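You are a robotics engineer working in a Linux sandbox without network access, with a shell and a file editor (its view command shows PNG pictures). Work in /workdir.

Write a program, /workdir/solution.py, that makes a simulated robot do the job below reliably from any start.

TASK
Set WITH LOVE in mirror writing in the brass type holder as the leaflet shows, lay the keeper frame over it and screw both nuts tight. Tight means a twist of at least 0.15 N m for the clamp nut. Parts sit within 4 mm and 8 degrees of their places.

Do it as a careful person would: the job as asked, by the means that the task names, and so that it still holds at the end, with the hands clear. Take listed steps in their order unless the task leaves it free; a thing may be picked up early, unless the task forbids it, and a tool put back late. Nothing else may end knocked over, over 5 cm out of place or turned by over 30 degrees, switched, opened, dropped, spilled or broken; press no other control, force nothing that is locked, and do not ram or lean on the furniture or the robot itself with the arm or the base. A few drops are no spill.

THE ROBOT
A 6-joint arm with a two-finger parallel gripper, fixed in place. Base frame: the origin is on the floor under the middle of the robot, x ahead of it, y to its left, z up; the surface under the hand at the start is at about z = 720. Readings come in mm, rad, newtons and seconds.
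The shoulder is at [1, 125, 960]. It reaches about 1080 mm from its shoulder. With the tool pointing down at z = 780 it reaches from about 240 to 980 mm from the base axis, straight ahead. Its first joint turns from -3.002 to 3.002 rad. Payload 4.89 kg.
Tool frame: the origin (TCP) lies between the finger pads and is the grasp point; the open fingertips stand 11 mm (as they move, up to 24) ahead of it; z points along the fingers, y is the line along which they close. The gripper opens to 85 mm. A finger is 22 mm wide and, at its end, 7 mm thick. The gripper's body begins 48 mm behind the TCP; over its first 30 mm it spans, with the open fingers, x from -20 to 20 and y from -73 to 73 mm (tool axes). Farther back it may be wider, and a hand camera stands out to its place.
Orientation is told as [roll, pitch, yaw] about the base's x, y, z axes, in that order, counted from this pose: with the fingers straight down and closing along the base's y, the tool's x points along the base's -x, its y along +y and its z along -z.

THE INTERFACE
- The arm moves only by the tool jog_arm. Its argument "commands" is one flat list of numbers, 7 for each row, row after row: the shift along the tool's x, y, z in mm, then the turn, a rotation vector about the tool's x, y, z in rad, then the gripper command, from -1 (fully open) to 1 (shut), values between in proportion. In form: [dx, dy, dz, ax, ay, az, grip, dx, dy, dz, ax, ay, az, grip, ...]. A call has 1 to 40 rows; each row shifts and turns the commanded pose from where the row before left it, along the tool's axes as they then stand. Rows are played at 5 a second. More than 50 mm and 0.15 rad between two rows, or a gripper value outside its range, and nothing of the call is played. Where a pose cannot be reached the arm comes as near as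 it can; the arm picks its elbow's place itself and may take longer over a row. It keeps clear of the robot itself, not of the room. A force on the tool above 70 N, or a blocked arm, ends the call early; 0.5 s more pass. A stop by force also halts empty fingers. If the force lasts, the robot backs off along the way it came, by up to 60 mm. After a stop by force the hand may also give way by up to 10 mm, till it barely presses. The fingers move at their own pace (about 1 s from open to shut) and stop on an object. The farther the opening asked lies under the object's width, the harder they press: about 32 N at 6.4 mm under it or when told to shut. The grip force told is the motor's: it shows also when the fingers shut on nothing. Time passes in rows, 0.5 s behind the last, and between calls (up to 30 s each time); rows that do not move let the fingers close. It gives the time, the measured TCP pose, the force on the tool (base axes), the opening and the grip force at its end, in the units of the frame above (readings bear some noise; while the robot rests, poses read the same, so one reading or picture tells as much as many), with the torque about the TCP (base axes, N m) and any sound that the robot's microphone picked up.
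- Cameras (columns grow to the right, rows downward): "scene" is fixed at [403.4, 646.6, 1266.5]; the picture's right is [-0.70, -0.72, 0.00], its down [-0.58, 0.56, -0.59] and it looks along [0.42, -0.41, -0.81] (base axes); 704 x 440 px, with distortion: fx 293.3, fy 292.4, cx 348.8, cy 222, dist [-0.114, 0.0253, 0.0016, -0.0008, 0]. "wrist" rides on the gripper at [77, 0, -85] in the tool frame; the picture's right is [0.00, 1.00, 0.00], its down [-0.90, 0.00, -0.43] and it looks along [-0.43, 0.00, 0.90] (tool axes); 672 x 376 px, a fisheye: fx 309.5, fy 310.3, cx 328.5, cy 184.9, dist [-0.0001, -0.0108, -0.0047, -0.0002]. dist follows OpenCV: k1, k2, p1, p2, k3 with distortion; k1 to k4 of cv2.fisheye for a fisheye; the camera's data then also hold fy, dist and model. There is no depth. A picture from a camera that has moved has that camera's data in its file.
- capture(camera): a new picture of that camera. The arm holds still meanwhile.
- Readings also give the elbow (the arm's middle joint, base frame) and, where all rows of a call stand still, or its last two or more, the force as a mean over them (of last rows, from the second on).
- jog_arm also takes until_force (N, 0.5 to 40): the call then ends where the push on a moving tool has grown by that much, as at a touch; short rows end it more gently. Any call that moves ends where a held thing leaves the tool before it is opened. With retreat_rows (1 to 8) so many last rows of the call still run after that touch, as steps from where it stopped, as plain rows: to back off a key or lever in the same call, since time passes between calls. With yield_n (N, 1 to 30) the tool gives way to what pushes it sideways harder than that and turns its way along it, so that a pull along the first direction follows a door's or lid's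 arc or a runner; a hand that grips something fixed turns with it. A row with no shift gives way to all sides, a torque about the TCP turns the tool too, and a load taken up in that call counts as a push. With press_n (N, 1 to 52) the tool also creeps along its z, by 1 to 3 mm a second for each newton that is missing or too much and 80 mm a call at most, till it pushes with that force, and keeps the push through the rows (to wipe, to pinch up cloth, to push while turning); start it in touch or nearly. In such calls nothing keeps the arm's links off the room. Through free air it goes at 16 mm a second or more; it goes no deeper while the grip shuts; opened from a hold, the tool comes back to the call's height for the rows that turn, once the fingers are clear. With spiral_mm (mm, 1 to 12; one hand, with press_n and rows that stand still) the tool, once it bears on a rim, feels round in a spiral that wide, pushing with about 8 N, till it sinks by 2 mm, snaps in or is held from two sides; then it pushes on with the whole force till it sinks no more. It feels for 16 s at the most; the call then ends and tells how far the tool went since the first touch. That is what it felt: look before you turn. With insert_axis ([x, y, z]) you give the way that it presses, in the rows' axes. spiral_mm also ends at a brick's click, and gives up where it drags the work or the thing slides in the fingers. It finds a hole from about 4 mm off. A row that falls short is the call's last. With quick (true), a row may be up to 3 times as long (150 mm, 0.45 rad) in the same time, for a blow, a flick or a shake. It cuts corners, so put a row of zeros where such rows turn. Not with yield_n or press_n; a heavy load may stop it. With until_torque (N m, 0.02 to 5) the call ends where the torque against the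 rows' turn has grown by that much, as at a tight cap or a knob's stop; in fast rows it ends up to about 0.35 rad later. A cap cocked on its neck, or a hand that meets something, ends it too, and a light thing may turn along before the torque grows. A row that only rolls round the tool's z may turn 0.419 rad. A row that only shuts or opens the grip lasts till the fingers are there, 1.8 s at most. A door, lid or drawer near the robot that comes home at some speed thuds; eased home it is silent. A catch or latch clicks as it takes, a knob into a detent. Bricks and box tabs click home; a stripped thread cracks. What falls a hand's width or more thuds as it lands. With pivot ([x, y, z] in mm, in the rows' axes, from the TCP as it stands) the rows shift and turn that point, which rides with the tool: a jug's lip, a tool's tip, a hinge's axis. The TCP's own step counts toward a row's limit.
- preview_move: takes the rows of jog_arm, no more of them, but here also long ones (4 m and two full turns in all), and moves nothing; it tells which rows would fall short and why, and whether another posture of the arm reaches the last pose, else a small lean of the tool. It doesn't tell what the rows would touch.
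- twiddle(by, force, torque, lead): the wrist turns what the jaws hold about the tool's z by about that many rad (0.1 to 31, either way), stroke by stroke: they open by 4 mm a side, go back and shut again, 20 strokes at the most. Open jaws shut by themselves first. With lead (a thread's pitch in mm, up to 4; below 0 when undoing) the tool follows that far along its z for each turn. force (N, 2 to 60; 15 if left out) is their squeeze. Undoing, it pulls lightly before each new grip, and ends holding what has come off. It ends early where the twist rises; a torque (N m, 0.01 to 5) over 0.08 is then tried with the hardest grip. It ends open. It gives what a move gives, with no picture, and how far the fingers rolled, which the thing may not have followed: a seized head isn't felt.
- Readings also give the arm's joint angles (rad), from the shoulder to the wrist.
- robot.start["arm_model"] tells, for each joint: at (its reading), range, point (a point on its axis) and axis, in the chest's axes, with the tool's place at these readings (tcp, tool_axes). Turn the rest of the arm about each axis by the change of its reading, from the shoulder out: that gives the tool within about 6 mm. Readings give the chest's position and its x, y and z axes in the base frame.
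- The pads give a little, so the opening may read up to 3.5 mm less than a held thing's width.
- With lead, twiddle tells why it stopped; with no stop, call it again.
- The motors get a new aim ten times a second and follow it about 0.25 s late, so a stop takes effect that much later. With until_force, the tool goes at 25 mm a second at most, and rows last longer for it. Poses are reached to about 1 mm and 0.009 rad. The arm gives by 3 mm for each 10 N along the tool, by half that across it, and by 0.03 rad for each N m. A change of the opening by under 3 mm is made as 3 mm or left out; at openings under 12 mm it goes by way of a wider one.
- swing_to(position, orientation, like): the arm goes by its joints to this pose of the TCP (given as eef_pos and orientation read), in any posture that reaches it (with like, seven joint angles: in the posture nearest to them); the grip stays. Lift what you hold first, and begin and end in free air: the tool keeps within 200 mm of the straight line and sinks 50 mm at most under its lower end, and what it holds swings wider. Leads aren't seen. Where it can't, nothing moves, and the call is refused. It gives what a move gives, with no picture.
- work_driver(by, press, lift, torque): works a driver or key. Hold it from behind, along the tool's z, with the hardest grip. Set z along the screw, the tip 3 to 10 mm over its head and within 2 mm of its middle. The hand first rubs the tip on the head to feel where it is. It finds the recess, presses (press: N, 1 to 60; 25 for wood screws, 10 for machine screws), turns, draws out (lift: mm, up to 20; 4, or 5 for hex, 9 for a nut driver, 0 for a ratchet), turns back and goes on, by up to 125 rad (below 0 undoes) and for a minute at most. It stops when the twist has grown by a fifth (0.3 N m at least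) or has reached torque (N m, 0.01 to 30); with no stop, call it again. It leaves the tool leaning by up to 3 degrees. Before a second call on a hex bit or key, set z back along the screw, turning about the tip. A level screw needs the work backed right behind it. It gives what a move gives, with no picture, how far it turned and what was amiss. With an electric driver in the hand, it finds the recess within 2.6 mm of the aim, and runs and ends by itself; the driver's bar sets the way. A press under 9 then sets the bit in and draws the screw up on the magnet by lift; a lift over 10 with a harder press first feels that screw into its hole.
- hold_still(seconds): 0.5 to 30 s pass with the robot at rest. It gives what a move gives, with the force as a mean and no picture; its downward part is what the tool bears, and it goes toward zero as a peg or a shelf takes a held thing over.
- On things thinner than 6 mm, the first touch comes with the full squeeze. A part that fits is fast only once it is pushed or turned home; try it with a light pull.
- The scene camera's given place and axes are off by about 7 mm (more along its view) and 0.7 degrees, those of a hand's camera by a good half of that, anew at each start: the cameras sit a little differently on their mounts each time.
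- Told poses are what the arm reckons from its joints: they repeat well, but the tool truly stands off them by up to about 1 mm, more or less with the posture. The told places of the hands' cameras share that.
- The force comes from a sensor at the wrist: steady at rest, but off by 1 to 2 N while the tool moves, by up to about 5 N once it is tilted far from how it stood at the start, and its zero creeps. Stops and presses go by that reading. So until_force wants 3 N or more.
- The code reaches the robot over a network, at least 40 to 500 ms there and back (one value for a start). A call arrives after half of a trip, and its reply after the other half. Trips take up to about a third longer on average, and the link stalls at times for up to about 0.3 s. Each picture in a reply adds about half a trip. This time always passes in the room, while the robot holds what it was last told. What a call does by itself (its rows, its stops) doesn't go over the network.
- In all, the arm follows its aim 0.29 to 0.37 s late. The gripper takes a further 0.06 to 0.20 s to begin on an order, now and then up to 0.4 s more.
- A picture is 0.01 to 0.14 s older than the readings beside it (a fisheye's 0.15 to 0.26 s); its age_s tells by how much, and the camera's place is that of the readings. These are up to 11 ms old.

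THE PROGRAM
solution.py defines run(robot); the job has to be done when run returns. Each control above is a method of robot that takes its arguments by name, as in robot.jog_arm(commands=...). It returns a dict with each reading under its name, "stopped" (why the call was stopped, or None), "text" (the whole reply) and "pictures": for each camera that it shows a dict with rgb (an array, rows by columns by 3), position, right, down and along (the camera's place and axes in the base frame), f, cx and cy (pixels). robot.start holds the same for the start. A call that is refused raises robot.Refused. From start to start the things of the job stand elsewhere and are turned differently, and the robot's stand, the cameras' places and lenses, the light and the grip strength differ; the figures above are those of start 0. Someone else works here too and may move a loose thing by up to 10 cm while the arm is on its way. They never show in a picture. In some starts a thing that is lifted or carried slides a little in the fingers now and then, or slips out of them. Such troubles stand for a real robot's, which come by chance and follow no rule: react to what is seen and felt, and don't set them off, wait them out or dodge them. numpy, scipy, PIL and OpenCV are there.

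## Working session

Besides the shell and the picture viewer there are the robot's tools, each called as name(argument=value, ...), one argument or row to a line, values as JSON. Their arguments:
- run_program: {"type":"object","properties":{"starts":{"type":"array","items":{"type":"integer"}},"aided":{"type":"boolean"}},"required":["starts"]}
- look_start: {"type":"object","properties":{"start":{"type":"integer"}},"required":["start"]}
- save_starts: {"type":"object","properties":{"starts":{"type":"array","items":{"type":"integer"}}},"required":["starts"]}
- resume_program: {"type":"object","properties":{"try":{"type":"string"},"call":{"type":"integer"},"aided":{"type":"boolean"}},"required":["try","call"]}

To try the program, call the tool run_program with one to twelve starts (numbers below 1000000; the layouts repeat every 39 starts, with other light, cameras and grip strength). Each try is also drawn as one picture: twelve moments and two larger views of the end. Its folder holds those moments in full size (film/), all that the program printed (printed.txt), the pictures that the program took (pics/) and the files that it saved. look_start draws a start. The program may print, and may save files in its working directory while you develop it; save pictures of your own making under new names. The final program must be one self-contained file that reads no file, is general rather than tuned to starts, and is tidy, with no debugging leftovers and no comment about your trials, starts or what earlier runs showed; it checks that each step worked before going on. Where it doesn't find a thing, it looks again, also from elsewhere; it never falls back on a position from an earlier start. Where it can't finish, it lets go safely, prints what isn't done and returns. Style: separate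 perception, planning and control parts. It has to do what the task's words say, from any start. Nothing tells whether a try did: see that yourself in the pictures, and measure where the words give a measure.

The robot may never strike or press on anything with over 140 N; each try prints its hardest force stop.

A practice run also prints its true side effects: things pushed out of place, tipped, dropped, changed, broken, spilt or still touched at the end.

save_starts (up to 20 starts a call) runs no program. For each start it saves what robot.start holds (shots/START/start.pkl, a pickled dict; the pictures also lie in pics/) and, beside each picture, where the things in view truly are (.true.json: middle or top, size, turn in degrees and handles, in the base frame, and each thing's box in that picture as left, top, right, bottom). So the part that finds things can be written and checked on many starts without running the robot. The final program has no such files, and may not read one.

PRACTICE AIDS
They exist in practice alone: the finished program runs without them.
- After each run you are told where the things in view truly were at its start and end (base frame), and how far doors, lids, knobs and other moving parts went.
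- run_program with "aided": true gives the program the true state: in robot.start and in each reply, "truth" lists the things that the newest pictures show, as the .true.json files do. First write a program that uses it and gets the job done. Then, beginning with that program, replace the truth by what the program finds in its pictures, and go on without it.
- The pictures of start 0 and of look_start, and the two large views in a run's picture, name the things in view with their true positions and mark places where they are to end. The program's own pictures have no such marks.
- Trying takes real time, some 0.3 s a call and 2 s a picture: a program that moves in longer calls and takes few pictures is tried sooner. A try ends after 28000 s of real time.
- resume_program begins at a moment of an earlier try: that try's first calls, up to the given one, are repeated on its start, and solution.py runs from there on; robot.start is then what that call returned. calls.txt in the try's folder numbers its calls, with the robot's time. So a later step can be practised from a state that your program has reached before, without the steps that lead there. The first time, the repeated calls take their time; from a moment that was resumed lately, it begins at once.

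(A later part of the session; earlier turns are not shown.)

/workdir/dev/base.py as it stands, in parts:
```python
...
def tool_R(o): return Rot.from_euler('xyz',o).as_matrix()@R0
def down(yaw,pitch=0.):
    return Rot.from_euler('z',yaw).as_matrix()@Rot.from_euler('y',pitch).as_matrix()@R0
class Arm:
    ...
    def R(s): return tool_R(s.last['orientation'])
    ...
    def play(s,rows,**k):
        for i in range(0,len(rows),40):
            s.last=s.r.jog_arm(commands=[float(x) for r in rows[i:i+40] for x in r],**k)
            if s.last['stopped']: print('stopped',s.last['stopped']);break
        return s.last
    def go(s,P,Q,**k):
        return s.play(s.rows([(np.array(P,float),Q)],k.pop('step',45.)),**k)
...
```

View /workdir/v.png

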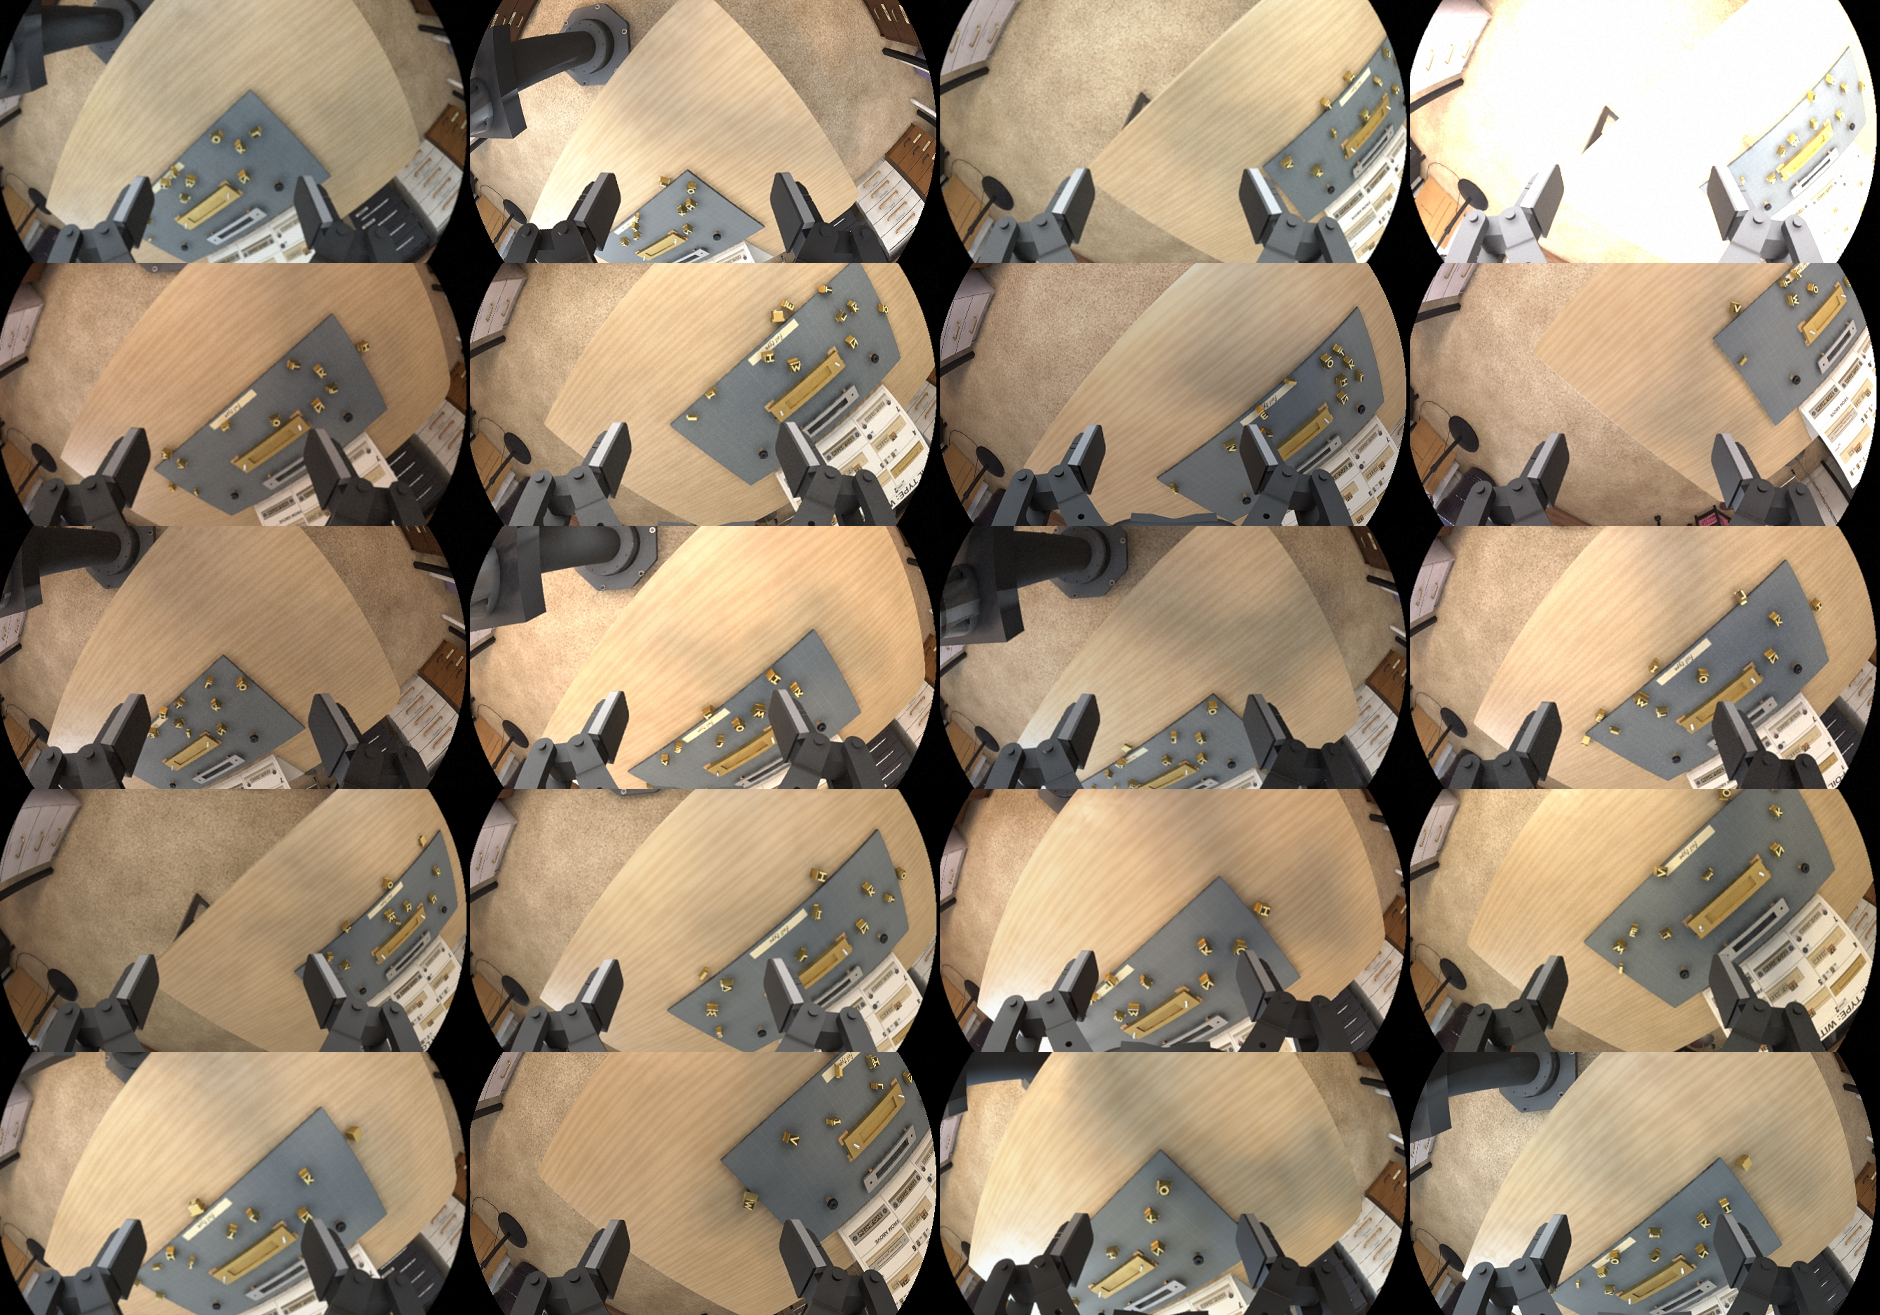

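View /workdir/v2.png

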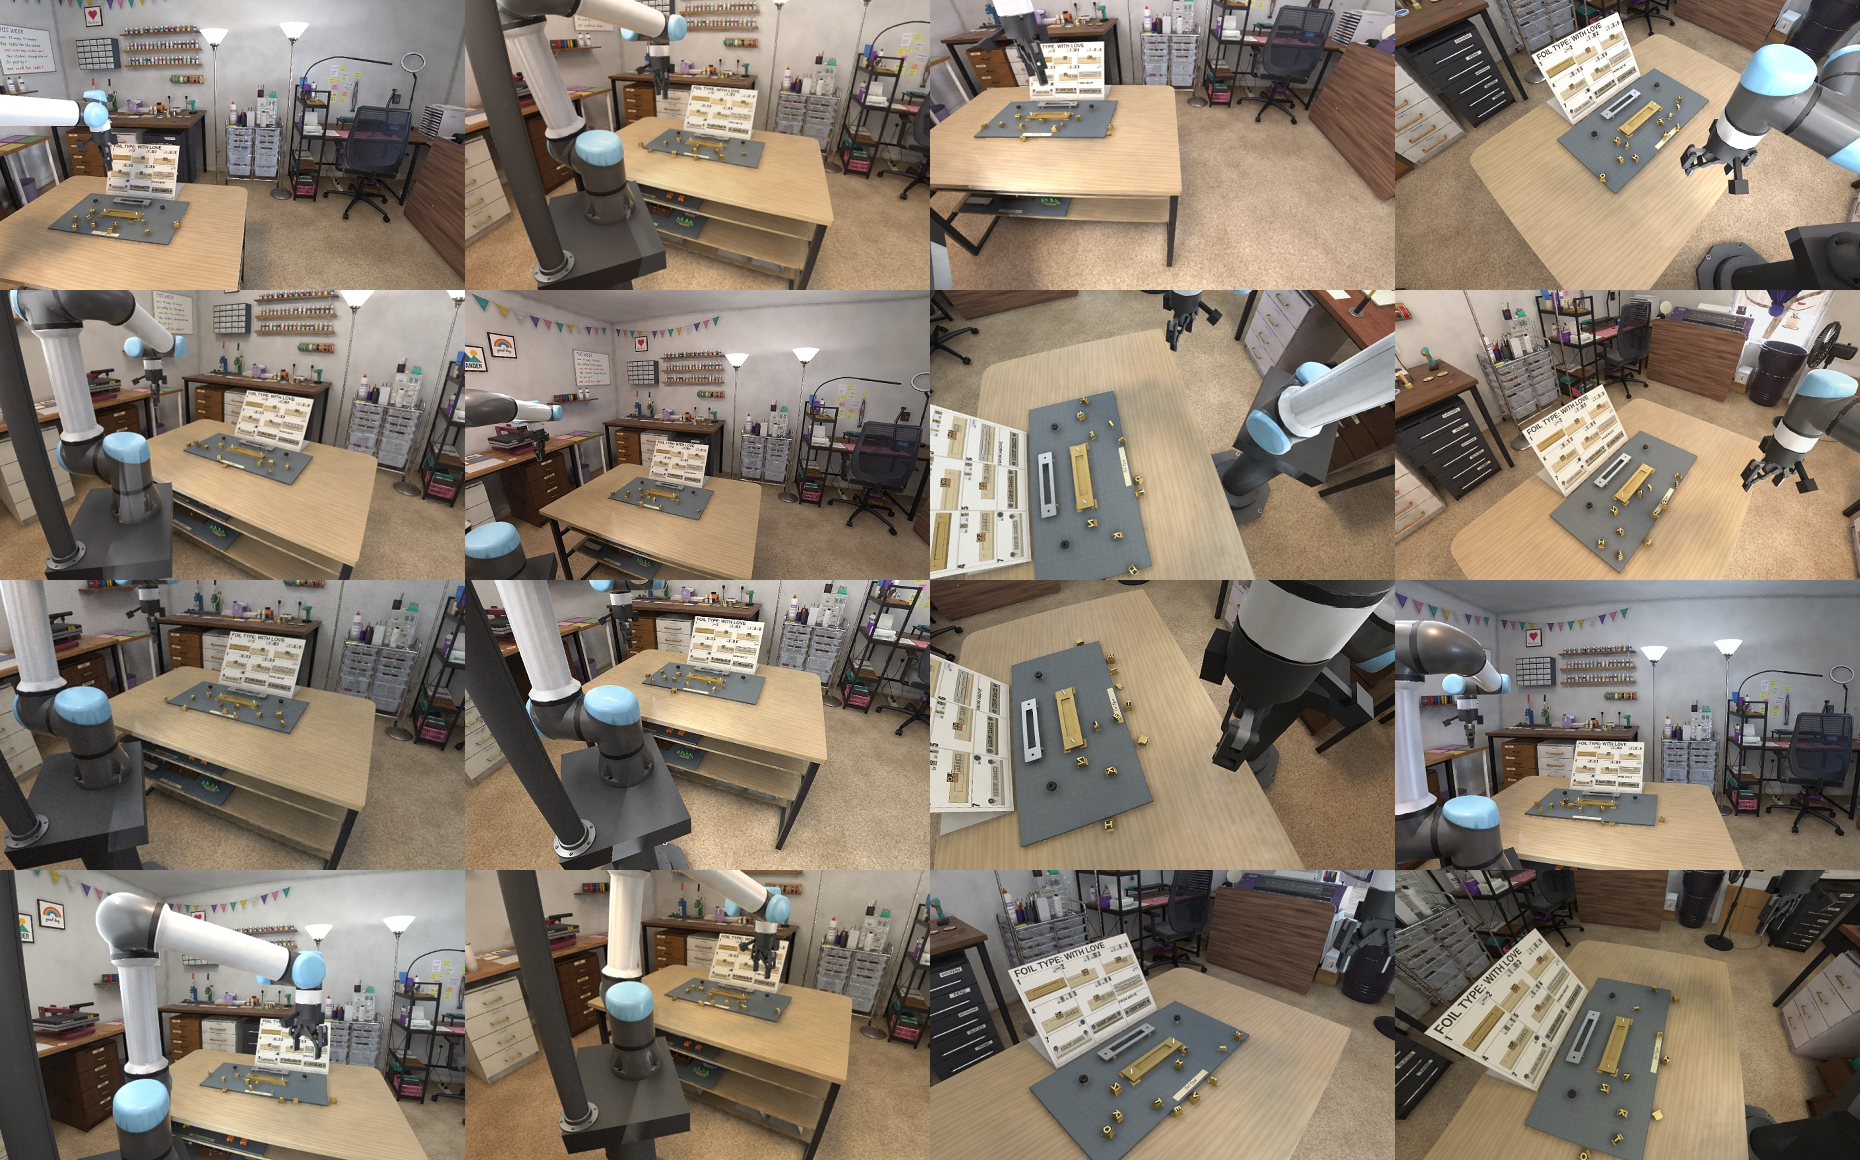

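```bash
cd /workdir; python3 - <<'E'
import pickle,numpy as np,sys
sys.path.insert(0,'dev')
from base import *
np.set_printoptions(precision=3,suppress=True,linewidth=200)
for s in range(39):
    d=pickle.load(open(f'shots/{s}/start.pkl','rb'))
    w=d['pictures']['wrist'];R=tool_R(d['orientation'])
    print(s,(R.T@(w['position']-d['eef_pos'])).round(1),R.T@w['along'],R.T@w['right'],w['f'],w['cx'],w['cy'],w['model'],w['rgb'].shape[:2],int(w['rgb'].mean()),d['joint angles'][-1],round(w['age_s'],2))
E
```

```text
0 [ 77.2   0.2 -84.6] [-0.431  0.001  0.902] [ 0.     1.    -0.001] 309.5 328.5 184.9 fisheye (376, 672) 117 0.445 0.2
1 [ 77.   -0.  -84.6] [-0.431  0.001  0.902] [ 0.     1.    -0.001] 309.5 328.5 184.9 fisheye (376, 672) 140 0.894 0.19
2 [ 76.7  -0.3 -84.5] [-0.431 -0.001  0.902] [-0.001  1.     0.001] 309.5 328.5 184.9 fisheye (376, 672) 123 1.145 0.17
3 [ 77.1   0.1 -84.9] [-0.429  0.     0.903] [-0.001  1.    -0.   ] 309.5 328.5 184.9 fisheye (376, 672) 141 1.353 0.24
4 [ 77.   -0.1 -84.4] [-0.431 -0.     0.903] [-0.001  1.     0.   ] 309.5 328.5 184.9 fisheye (376, 672) 155 -0.298 0.18
5 [ 76.8   0.  -84.6] [-0.43  -0.     0.903] [-0.001  1.     0.   ] 309.5 328.5 184.9 fisheye (376, 672) 224 -0.159 0.25
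6 [ 77.   -0.3 -84.6] [-0.431 -0.001  0.902] [-0.     1.     0.001] 309.5 328.5 184.9 fisheye (376, 672) 111 0.424 0.18
7 [ 77.1   0.1 -84.9] [-0.429  0.001  0.903] [0.002 1.    0.   ] 309.5 328.5 184.9 fisheye (376, 672) 140 0.154 0.25
8 [ 77.    0.5 -84.5] [-0.433  0.     0.901] [-0.002  1.    -0.001] 309.5 328.5 184.9 fisheye (376, 672) 118 0.08 0.22
9 [ 76.4   0.2 -84.8] [-0.43   0.001  0.903] [ 0.     1.    -0.002] 309.5 328.5 184.9 fisheye (376, 672) 143 -0.211 0.21
10 [ 76.7  -0.2 -84.7] [-0.43  -0.001  0.903] [-0.001  1.     0.001] 309.5 328.5 184.9 fisheye (376, 672) 104 1.15 0.17
11 [ 76.9   0.3 -84.7] [-0.43  -0.     0.903] [0.001 1.    0.001] 309.5 328.5 184.9 fisheye (376, 672) 148 0.995 0.23
12 [ 76.6   0.3 -84.4] [-0.432 -0.001  0.902] [0.    1.    0.002] 309.5 328.5 184.9 fisheye (376, 672) 109 1.117 0.19
13 [ 76.9  -0.2 -84.7] [-0.43  -0.     0.903] [-0.  1.  0.] 309.5 328.5 184.9 fisheye (376, 672) 147 0.361 0.19
14 [ 76.8   0.2 -84.4] [-0.431  0.001  0.902] [ 0.002  1.    -0.   ] 309.5 328.5 184.9 fisheye (376, 672) 112 -0.515 0.23
15 [ 76.7   0.4 -84.9] [-0.43  -0.001  0.903] [0.002 1.    0.002] 309.5 328.5 184.9 fisheye (376, 672) 138 0.33 0.19
16 [ 76.5   0.1 -84.4] [-0.43  -0.     0.903] [0.001 1.    0.001] 309.5 328.5 184.9 fisheye (376, 672) 133 0.696 0.22
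17 [ 76.8   0.3 -84.7] [-0.43  -0.001  0.903] [0.    1.    0.001] 309.5 328.5 184.9 fisheye (376, 672) 131 0.131 0.22
18 [ 76.3  -0.5 -84.4] [-0.43   0.     0.903] [0.001 1.    0.   ] 309.5 328.5 184.9 fisheye (376, 672) 137 0.71 0.24
19 [ 76.8   0.2 -84.3] [-0.431  0.     0.902] [0.002 1.    0.001] 309.5 328.5 184.9 fisheye (376, 672) 116 -0.052 0.25
20 [ 77.    0.6 -84.4] [-0.429  0.     0.903] [-0.001  1.    -0.   ] 309.5 328.5 184.9 fisheye (376, 672) 131 1.03 0.21
21 [ 76.9  -0.7 -84.6] [-0.433  0.001  0.901] [-0.     1.    -0.001] 309.5 328.5 184.9 fisheye (376, 672) 130 1.061 0.21
22 [ 76.7  -0.2 -85. ] [-0.429  0.002  0.903] [ 0.002  1.    -0.002] 309.5 328.5 184.9 fisheye (376, 672) 124 0.382 0.22
23 [ 76.8  -0.2 -84.4] [-0.43  -0.001  0.903] [0.001 1.    0.002] 309.5 328.5 184.9 fisheye (376, 672) 141 0.541 0.21
24 [ 77.   -0.1 -84.5] [-0.431 -0.001  0.902] [-0.001  1.     0.   ] 309.5 328.5 184.9 fisheye (376, 672) 153 -0.045 0.24
25 [ 77.2   0.4 -84.8] [-0.431 -0.     0.902] [-0.001  1.    -0.001] 309.5 328.5 184.9 fisheye (376, 672) 134 0.859 0.17
26 [ 77.    0.  -84.6] [-0.43   0.002  0.903] [ 0.001  1.    -0.002] 309.5 328.5 184.9 fisheye (376, 672) 134 1.183 0.2
27 [ 77.    0.1 -84.6] [-0.431  0.002  0.902] [ 0.001  1.    -0.001] 309.5 328.5 184.9 fisheye (376, 672) 112 1.335 0.2
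28 [ 76.6   0.7 -84.8] [-0.43  -0.001  0.903] [-0.002  1.    -0.   ] 309.5 328.5 184.9 fisheye (376, 672) 148 -0.337 0.24
29 [ 76.5  -0.1 -84.7] [-0.432  0.002  0.902] [ 0.001  1.    -0.002] 309.5 328.5 184.9 fisheye (376, 672) 157 0.264 0.23
30 [ 76.6   0.  -84.5] [-0.43  -0.     0.903] [-0.002  1.    -0.001] 309.5 328.5 184.9 fisheye (376, 672) 113 0.951 0.21
31 [ 76.8   0.6 -84.4] [-0.431  0.     0.902] [-0.002  1.    -0.001] 309.5 328.5 184.9 fisheye (376, 672) 137 1.058 0.17
32 [ 76.7   0.1 -84.5] [-0.43   0.001  0.903] [ 0.001  1.    -0.   ] 309.5 328.5 184.9 fisheye (376, 672) 125 1.03 0.26
33 [ 76.5   0.  -84.6] [-0.429 -0.001  0.903] [0.002 1.    0.002] 309.5 328.5 184.9 fisheye (376, 672) 143 1.248 0.18
34 [ 77.    0.2 -84.5] [-0.43  -0.     0.903] [0. 1. 0.] 309.5 328.5 184.9 fisheye (376, 672) 140 -0.206 0.21
35 [ 76.7   0.  -84.4] [-0.43   0.002  0.903] [-0.001  1.    -0.003] 309.5 328.5 184.9 fisheye (376, 672) 105 0.168 0.18
36 [ 77.1  -0.3 -84.3] [-0.431 -0.     0.903] [-0.001  1.     0.   ] 309.5 328.5 184.9 fisheye (376, 672) 123 -0.157 0.23
37 [ 77.   -0.3 -84.5] [-0.43   0.001  0.903] [-0.001  1.    -0.001] 309.5 328.5 184.9 fisheye (376, 672) 105 -0.176 0.21
38 [ 76.6  -0.3 -84.5] [-0.432  0.     0.902] [0.001 1.    0.   ] 309.5 328.5 184.9 fisheye (376, 672) 134 0.899 0.17
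```

```bash
cd /workdir; cat dev/base.py > solution.py; cat >> solution.py <<'E'
def run(robot):
    a=Arm(robot); log=[]
    c=np.array([604.5,534,0]); ex=np.array([.7071,-.7071,0]); ey=np.array([.7071,.7071,0])
    B=lambda x,y,z: c+x*ex+y*ey+[0,0,z]
    Y=np.pi/4
    def look(tag,t,yaw,pitch,dist):
        r=a.look(t,Y+np.radians(yaw),pitch,dist)
        log.append(dict(tag=tag,pic=r['pictures']['wrist'],p=a.p,R=a.R,j=a.last['joint angles'],w=a.last['grip_width']))
    a.go(B(0,-80,900),down(Y))
    for yaw in (0,-45,-90,-135,-180,-90,0,45,90,135,90): look('holder',B(0,-10,745),yaw,0,190)
    look('holder',B(0,-10,745),0,0.445,170)
    look('holder',B(0,-10,745),0,-0.45,190)
    look('holder',B(0,-10,745),0,0.445,300)
    look('stud',B(-85,-10,750),0,-0.5,160)
    look('keeper',B(0,100,745),0,0.3,170)
    look('keeper',B(-80,100,745),0,-0.4,160)
    look('nut',B(-190,60,750),0,-0.6,150)
    look('nut',B(-190,60,750),0,0.445,150)
    look('n',B(-150,-20,745),0,0.445,150)
    look('n',B(-150,-20,745),0,0,170)
    look('n',B(-150,-20,745),-90,0,160)
    look('n',B(-150,-20,745),-90,-0.5,150)
    for n,(x,y,z) in dict(w=(-70,-134,753),e=(-111,-129,753),o=(-160,-151,753),k=(-200,-85,753),h=(-210,-182,737),l=(17,-62,753),t=(28,-185,743),v=(81,-182,743),i=(152,-142,753),sp=(260,-40,746)).items():
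        look(n,B(x,y,z),0,0.445,140)
    look('sp',B(260,-40,746),56,0,160)
    look('sp',B(260,-40,746),-34,0,160)
    a.go(B(0,-260,800),down(Y))
    for g in(-1,-.5,0,.2,.4,.53,.7,1):
        a.g=g; r=a.play([[0]*6+[g]]); r=a.play([[0]*6+[g]]*2)
        print('g',g,r['grip_width'],r['gripper_force'],r['t'])
        log.append(dict(tag='grip',pic=robot.capture(camera='wrist')['pictures']['wrist'],p=a.p,R=a.R,w=r['grip_width']))
        a.go(B(0,-260,752),down(Y))
        r=a.go(B(0,-260,722),down(Y),step=2,until_force=4)
        print(r['eef_pos'],r['ft_force'],r['stopped'],r['t'])
        r=robot.hold_still(seconds=0.5); a.last=r;print(r['eef_pos'],r['ft_force'])
        a.go(B(0,-260,800),down(Y))
    print(r['text'])
    pickle.dump(log,open('geo.pkl','wb'))
E
```

```text
(no output)
```

run_program(
  starts=[0],
)

```text
start 0: the program ran to its end; ended at 149 s after 128 calls; force stops 0; side effects: none; picture: runs/005_start0/film.png
truly, at the start (base frame, mm): letter w slug middle [460.0, 489.0, 741.0], turned 92.0 degrees; letter i slug middle [612.0, 326.0, 741.0], turned 168.0 degrees; letter t slug middle [494.0, 383.0, 731.0], turned -32.0 degrees; letter h slug middle [327.0, 554.0, 728.0], turned -128.0 degrees; spacer slug middle [760.0, 322.0, 738.0], turned 11.0 degrees; letter l slug middle [573.0, 478.0, 741.0], turned -174.0 degrees; letter o slug middle [385.0, 540.0, 741.0], turned 53.0 degrees; letter v slug middle [533.0, 348.0, 731.0], turned 166.0 degrees; letter e slug middle [435.0, 521.0, 741.0], turned -46.0 degrees; keeper frame middle [675.0, 605.0, 742.0], turned -45.0 degrees; clamp nut middle [513.0, 711.0, 749.0], turned -45.0 degrees; clamp nut middle [781.0, 442.0, 749.0], turned -45.0 degrees; type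 holder middle [598.0, 527.0, 745.0], turned -45.0 degrees; type kit board middle [605.0, 534.0, 733.0], turned -45.0 degrees; letter n slug middle [484.0, 626.0, 741.0], turned -45.0 degrees; letter k slug middle [403.0, 615.0, 741.0], turned -45.0 degrees
truly, at the end (base frame, mm): letter w slug middle [460.0, 489.0, 741.0], turned 92.0 degrees; letter i slug middle [612.0, 326.0, 741.0], turned 169.0 degrees; letter t slug middle [494.0, 383.0, 731.0], turned -32.0 degrees; letter h slug middle [327.0, 554.0, 728.0], turned -128.0 degrees; spacer slug middle [760.0, 322.0, 738.0], turned 11.0 degrees; letter l slug middle [573.0, 478.0, 741.0], turned -174.0 degrees; letter o slug middle [384.0, 539.0, 741.0], turned 53.0 degrees; letter v slug middle [533.0, 348.0, 731.0], turned 166.0 degrees; letter e slug middle [460.0, 596.0, 741.0], turned -45.0 degrees; keeper frame middle [675.0, 605.0, 742.0], turned -45.0 degrees; clamp nut middle [513.0, 711.0, 749.0], turned -45.0 degrees; clamp nut middle [781.0, 442.0, 749.0], turned -45.0 degrees; type holder middle [598.0, 527.0, 745.0], turned -45.0 degrees; type kit board middle [605.0, 534.0, 733.0], turned -45.0 degrees; letter k slug middle [403.0, 615.0, 741.0], turned -45.0 degrees; letter n slug middle [484.0, 626.0, 741.0], turned -45.0 degrees
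g as the tool got 107.3
[420.6, 349.7, 742.4] [0.0, -0.1, 0.7]
g 0.2 34.4 0.2 112.0
stopped stopped in row 7: the force on the tool changed by as much as was asked; the commanded pose now lies on the row's line, as far along as the tool got
[420.5, 349.9, 743.3] [-0.1, 0.4, 1.0] stopped in row 7: the force on the tool changed by as much as was asked; the commanded pose now lies on the row's line, as far along as the tool got 115.3
[420.6, 349.9, 743.3] [-0.2, 0.1, 1.1]
g 0.4 25.2 0.0 119.9
stopped stopped in row 6: the force on the tool changed by as much as was asked; the commanded pose now lies on the row's line, as far along as the tool got
[421.3, 350.7, 744.1] [0.0, -0.2, 0.9] stopped in row 6: the force on the tool changed by as much as was asked; the commanded pose now lies on the row's line, as far along as the tool got 123.2
[421.3, 350.7, 744.1] [0.2, -0.1, 0.5]
g 0.53 20.4 0.0 127.8
stopped stopped in row 6: the force on the tool changed by as much as was asked; the commanded pose now lies on the row's line, as far along as the tool got
[420.7, 349.8, 744.2] [0.5, -0.1, 1.1] stopped in row 6: the force on the tool changed by as much as was asked; the commanded pose now lies on the row's line, as far along as the tool got 131.0
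[420.8, 349.8, 744.2] [0.4, -0.1, 0.8]
g 0.7 12.3 0.1 135.7
stopped stopped in row 6: the force on the tool changed by as much as was asked; the commanded pose now lies on the row's line, as far along as the tool got
[420.7, 349.9, 744.3] [0.1, -0.2, 0.8] stopped in row 6: the force on the tool changed by as much as was asked; the commanded pose now lies on the row's line, as far along as the tool got 138.9
[420.7, 349.9, 744.3] [0.1, -0.2, 0.4]
g 1 0.0 23.2 143.6
stopped stopped in row 6: the force on the tool changed by as much as was asked; the commanded pose now lies on the row's line, as far along as the tool got
[420.7, 350.2, 743.9] [0.3, 0.2, 0.8] stopped in row 6: the force on the tool changed by as much as was asked; the commanded pose now lies on the row's line, as far along as the tool got 146.8
[420.8, 350.2, 743.9] [0.1, 0.1, 0.6]
t: 147.9
eef_pos: [420.8, 350.2, 743.9]
orientation: [0.002, 0.0, 0.78]
ft_force: [0.1, 0.1, 0.6]
mean force: [0.23, -0.02, 0.56]
moment: [-0.01, 0.0, 0.01]
grip_width: 0.0
gripper_force: 23.0
joint angles: [0.499, 0.497, 0.0, 2.162, 2.66, 1.569, -0.279]
elbow: [235.1, 103.1, 1333.1]
chest position: [-0.1, -0.1, 960.2]
chest axes: [[1.0, 0.0, 0.0], [0.0, 1.0, 0.0], [0.0, 0.0, 1.0]]
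```

```bash
cd /workdir; ls runs/*/ | head -40
```

```text
runs/002_start1/:
pics

runs/004_start0/:
calls.txt
film
film.png
pics
printed.txt
solution.py

runs/005_start0/:
calls.txt
film
film.png
geo.pkl
pics
printed.txt
solution.py
```

```bash
cd /workdir; cut -c1-110 runs/005_start0/printed.txt | grep -v '^stopped' | head -30; python3 - <<'E'
import pickle,cv2,numpy as np
L=pickle.load(open('runs/005_start0/geo.pkl','rb'))
print([(i,l['tag']) for i,l in enumerate(L)])
def crop(l,r=70,s=3.4):
    return cv2.resize(l['pic']['rgb'][185-r:185+r,328-r:328+r,::-1],None,fx=s,fy=s,interpolation=cv2.INTER_CUBIC)
idx=[14,17,18,19,20,21,22,23,24,25,26,27,28,29,30,31,32,33,34,35]
ims=[crop(L[i]) for i in idx]
cv2.imwrite('v.png',np.vstack([np.hstack(ims[k:k+4]) for k in range(0,20,4)]))
cv2.imwrite('v2.png',np.vstack([np.hstack([L[i]['pic']['rgb'][...,::-1] for i in r]) for r in([35,36],[37,38],[39,40],[41,42])]))
E
```

```text
g -1 85.1 0.1 85.9
[420.9, 350.4, 730.8] [0.6, -0.3, 1.7] stopped in row 13: the force on the tool changed by as much as was aske
[420.9, 350.4, 730.9] [0.7, 0.1, 1.2]
g -0.5 64.4 0.1 95.2
[420.4, 350.6, 737.8] [0.4, -0.1, 1.0] stopped in row 10: the force on the tool changed by as much as was aske
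[420.4, 350.6, 737.8] [0.2, 0.1, 0.8]
g 0 42.3 0.0 104.0
[420.6, 349.7, 742.4] [-0.1, -0.2, 1.6] stopped in row 7: the force on the tool changed by as much as was aske
[420.6, 349.7, 742.4] [0.0, -0.1, 0.7]
g 0.2 34.4 0.2 112.0
[420.5, 349.9, 743.3] [-0.1, 0.4, 1.0] stopped in row 7: the force on the tool changed by as much as was asked
[420.6, 349.9, 743.3] [-0.2, 0.1, 1.1]
g 0.4 25.2 0.0 119.9
[421.3, 350.7, 744.1] [0.0, -0.2, 0.9] stopped in row 6: the force on the tool changed by as much as was asked
[421.3, 350.7, 744.1] [0.2, -0.1, 0.5]
g 0.53 20.4 0.0 127.8
[420.7, 349.8, 744.2] [0.5, -0.1, 1.1] stopped in row 6: the force on the tool changed by as much as was asked
[420.8, 349.8, 744.2] [0.4, -0.1, 0.8]
g 0.7 12.3 0.1 135.7
[420.7, 349.9, 744.3] [0.1, -0.2, 0.8] stopped in row 6: the force on the tool changed by as much as was asked
[420.7, 349.9, 744.3] [0.1, -0.2, 0.4]
g 1 0.0 23.2 143.6
[420.7, 350.2, 743.9] [0.3, 0.2, 0.8] stopped in row 6: the force on the tool changed by as much as was asked;
[420.8, 350.2, 743.9] [0.1, 0.1, 0.6]
t: 147.9
eef_pos: [420.8, 350.2, 743.9]
orientation: [0.002, 0.0, 0.78]
ft_force: [0.1, 0.1, 0.6]
mean force: [0.23, -0.02, 0.56]
moment: [-0.01, 0.0, 0.01]
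[(0, 'holder'), (1, 'holder'), (2, 'holder'), (3, 'holder'), (4, 'holder'), (5, 'holder'), (6, 'holder'), (7, 'holder'), (8, 'holder'), (9, 'holder'), (10, 'holder'), (11, 'holder'), (12, 'holder'), (13, 'holder'), (14, 'stud'), (15, 'keeper'), (16, 'keeper'), (17, 'nut'), (18, 'nut'), (19, 'n'), (20, 'n'), (21, 'n'), (22, 'n'), (23, 'w'), (24, 'e'), (25, 'o'), (26, 'k'), (27, 'h'), (28, 'l'), (29, 't'), (30, 'v'), (31, 'i'), (32, 'sp'), (33, 'sp'), (34, 'sp'), (35, 'grip'), (36, 'grip'), (37, 'grip'), (38, 'grip'), (39, 'grip'), (40, 'grip'), (41, 'grip'), (42, 'grip')]
```

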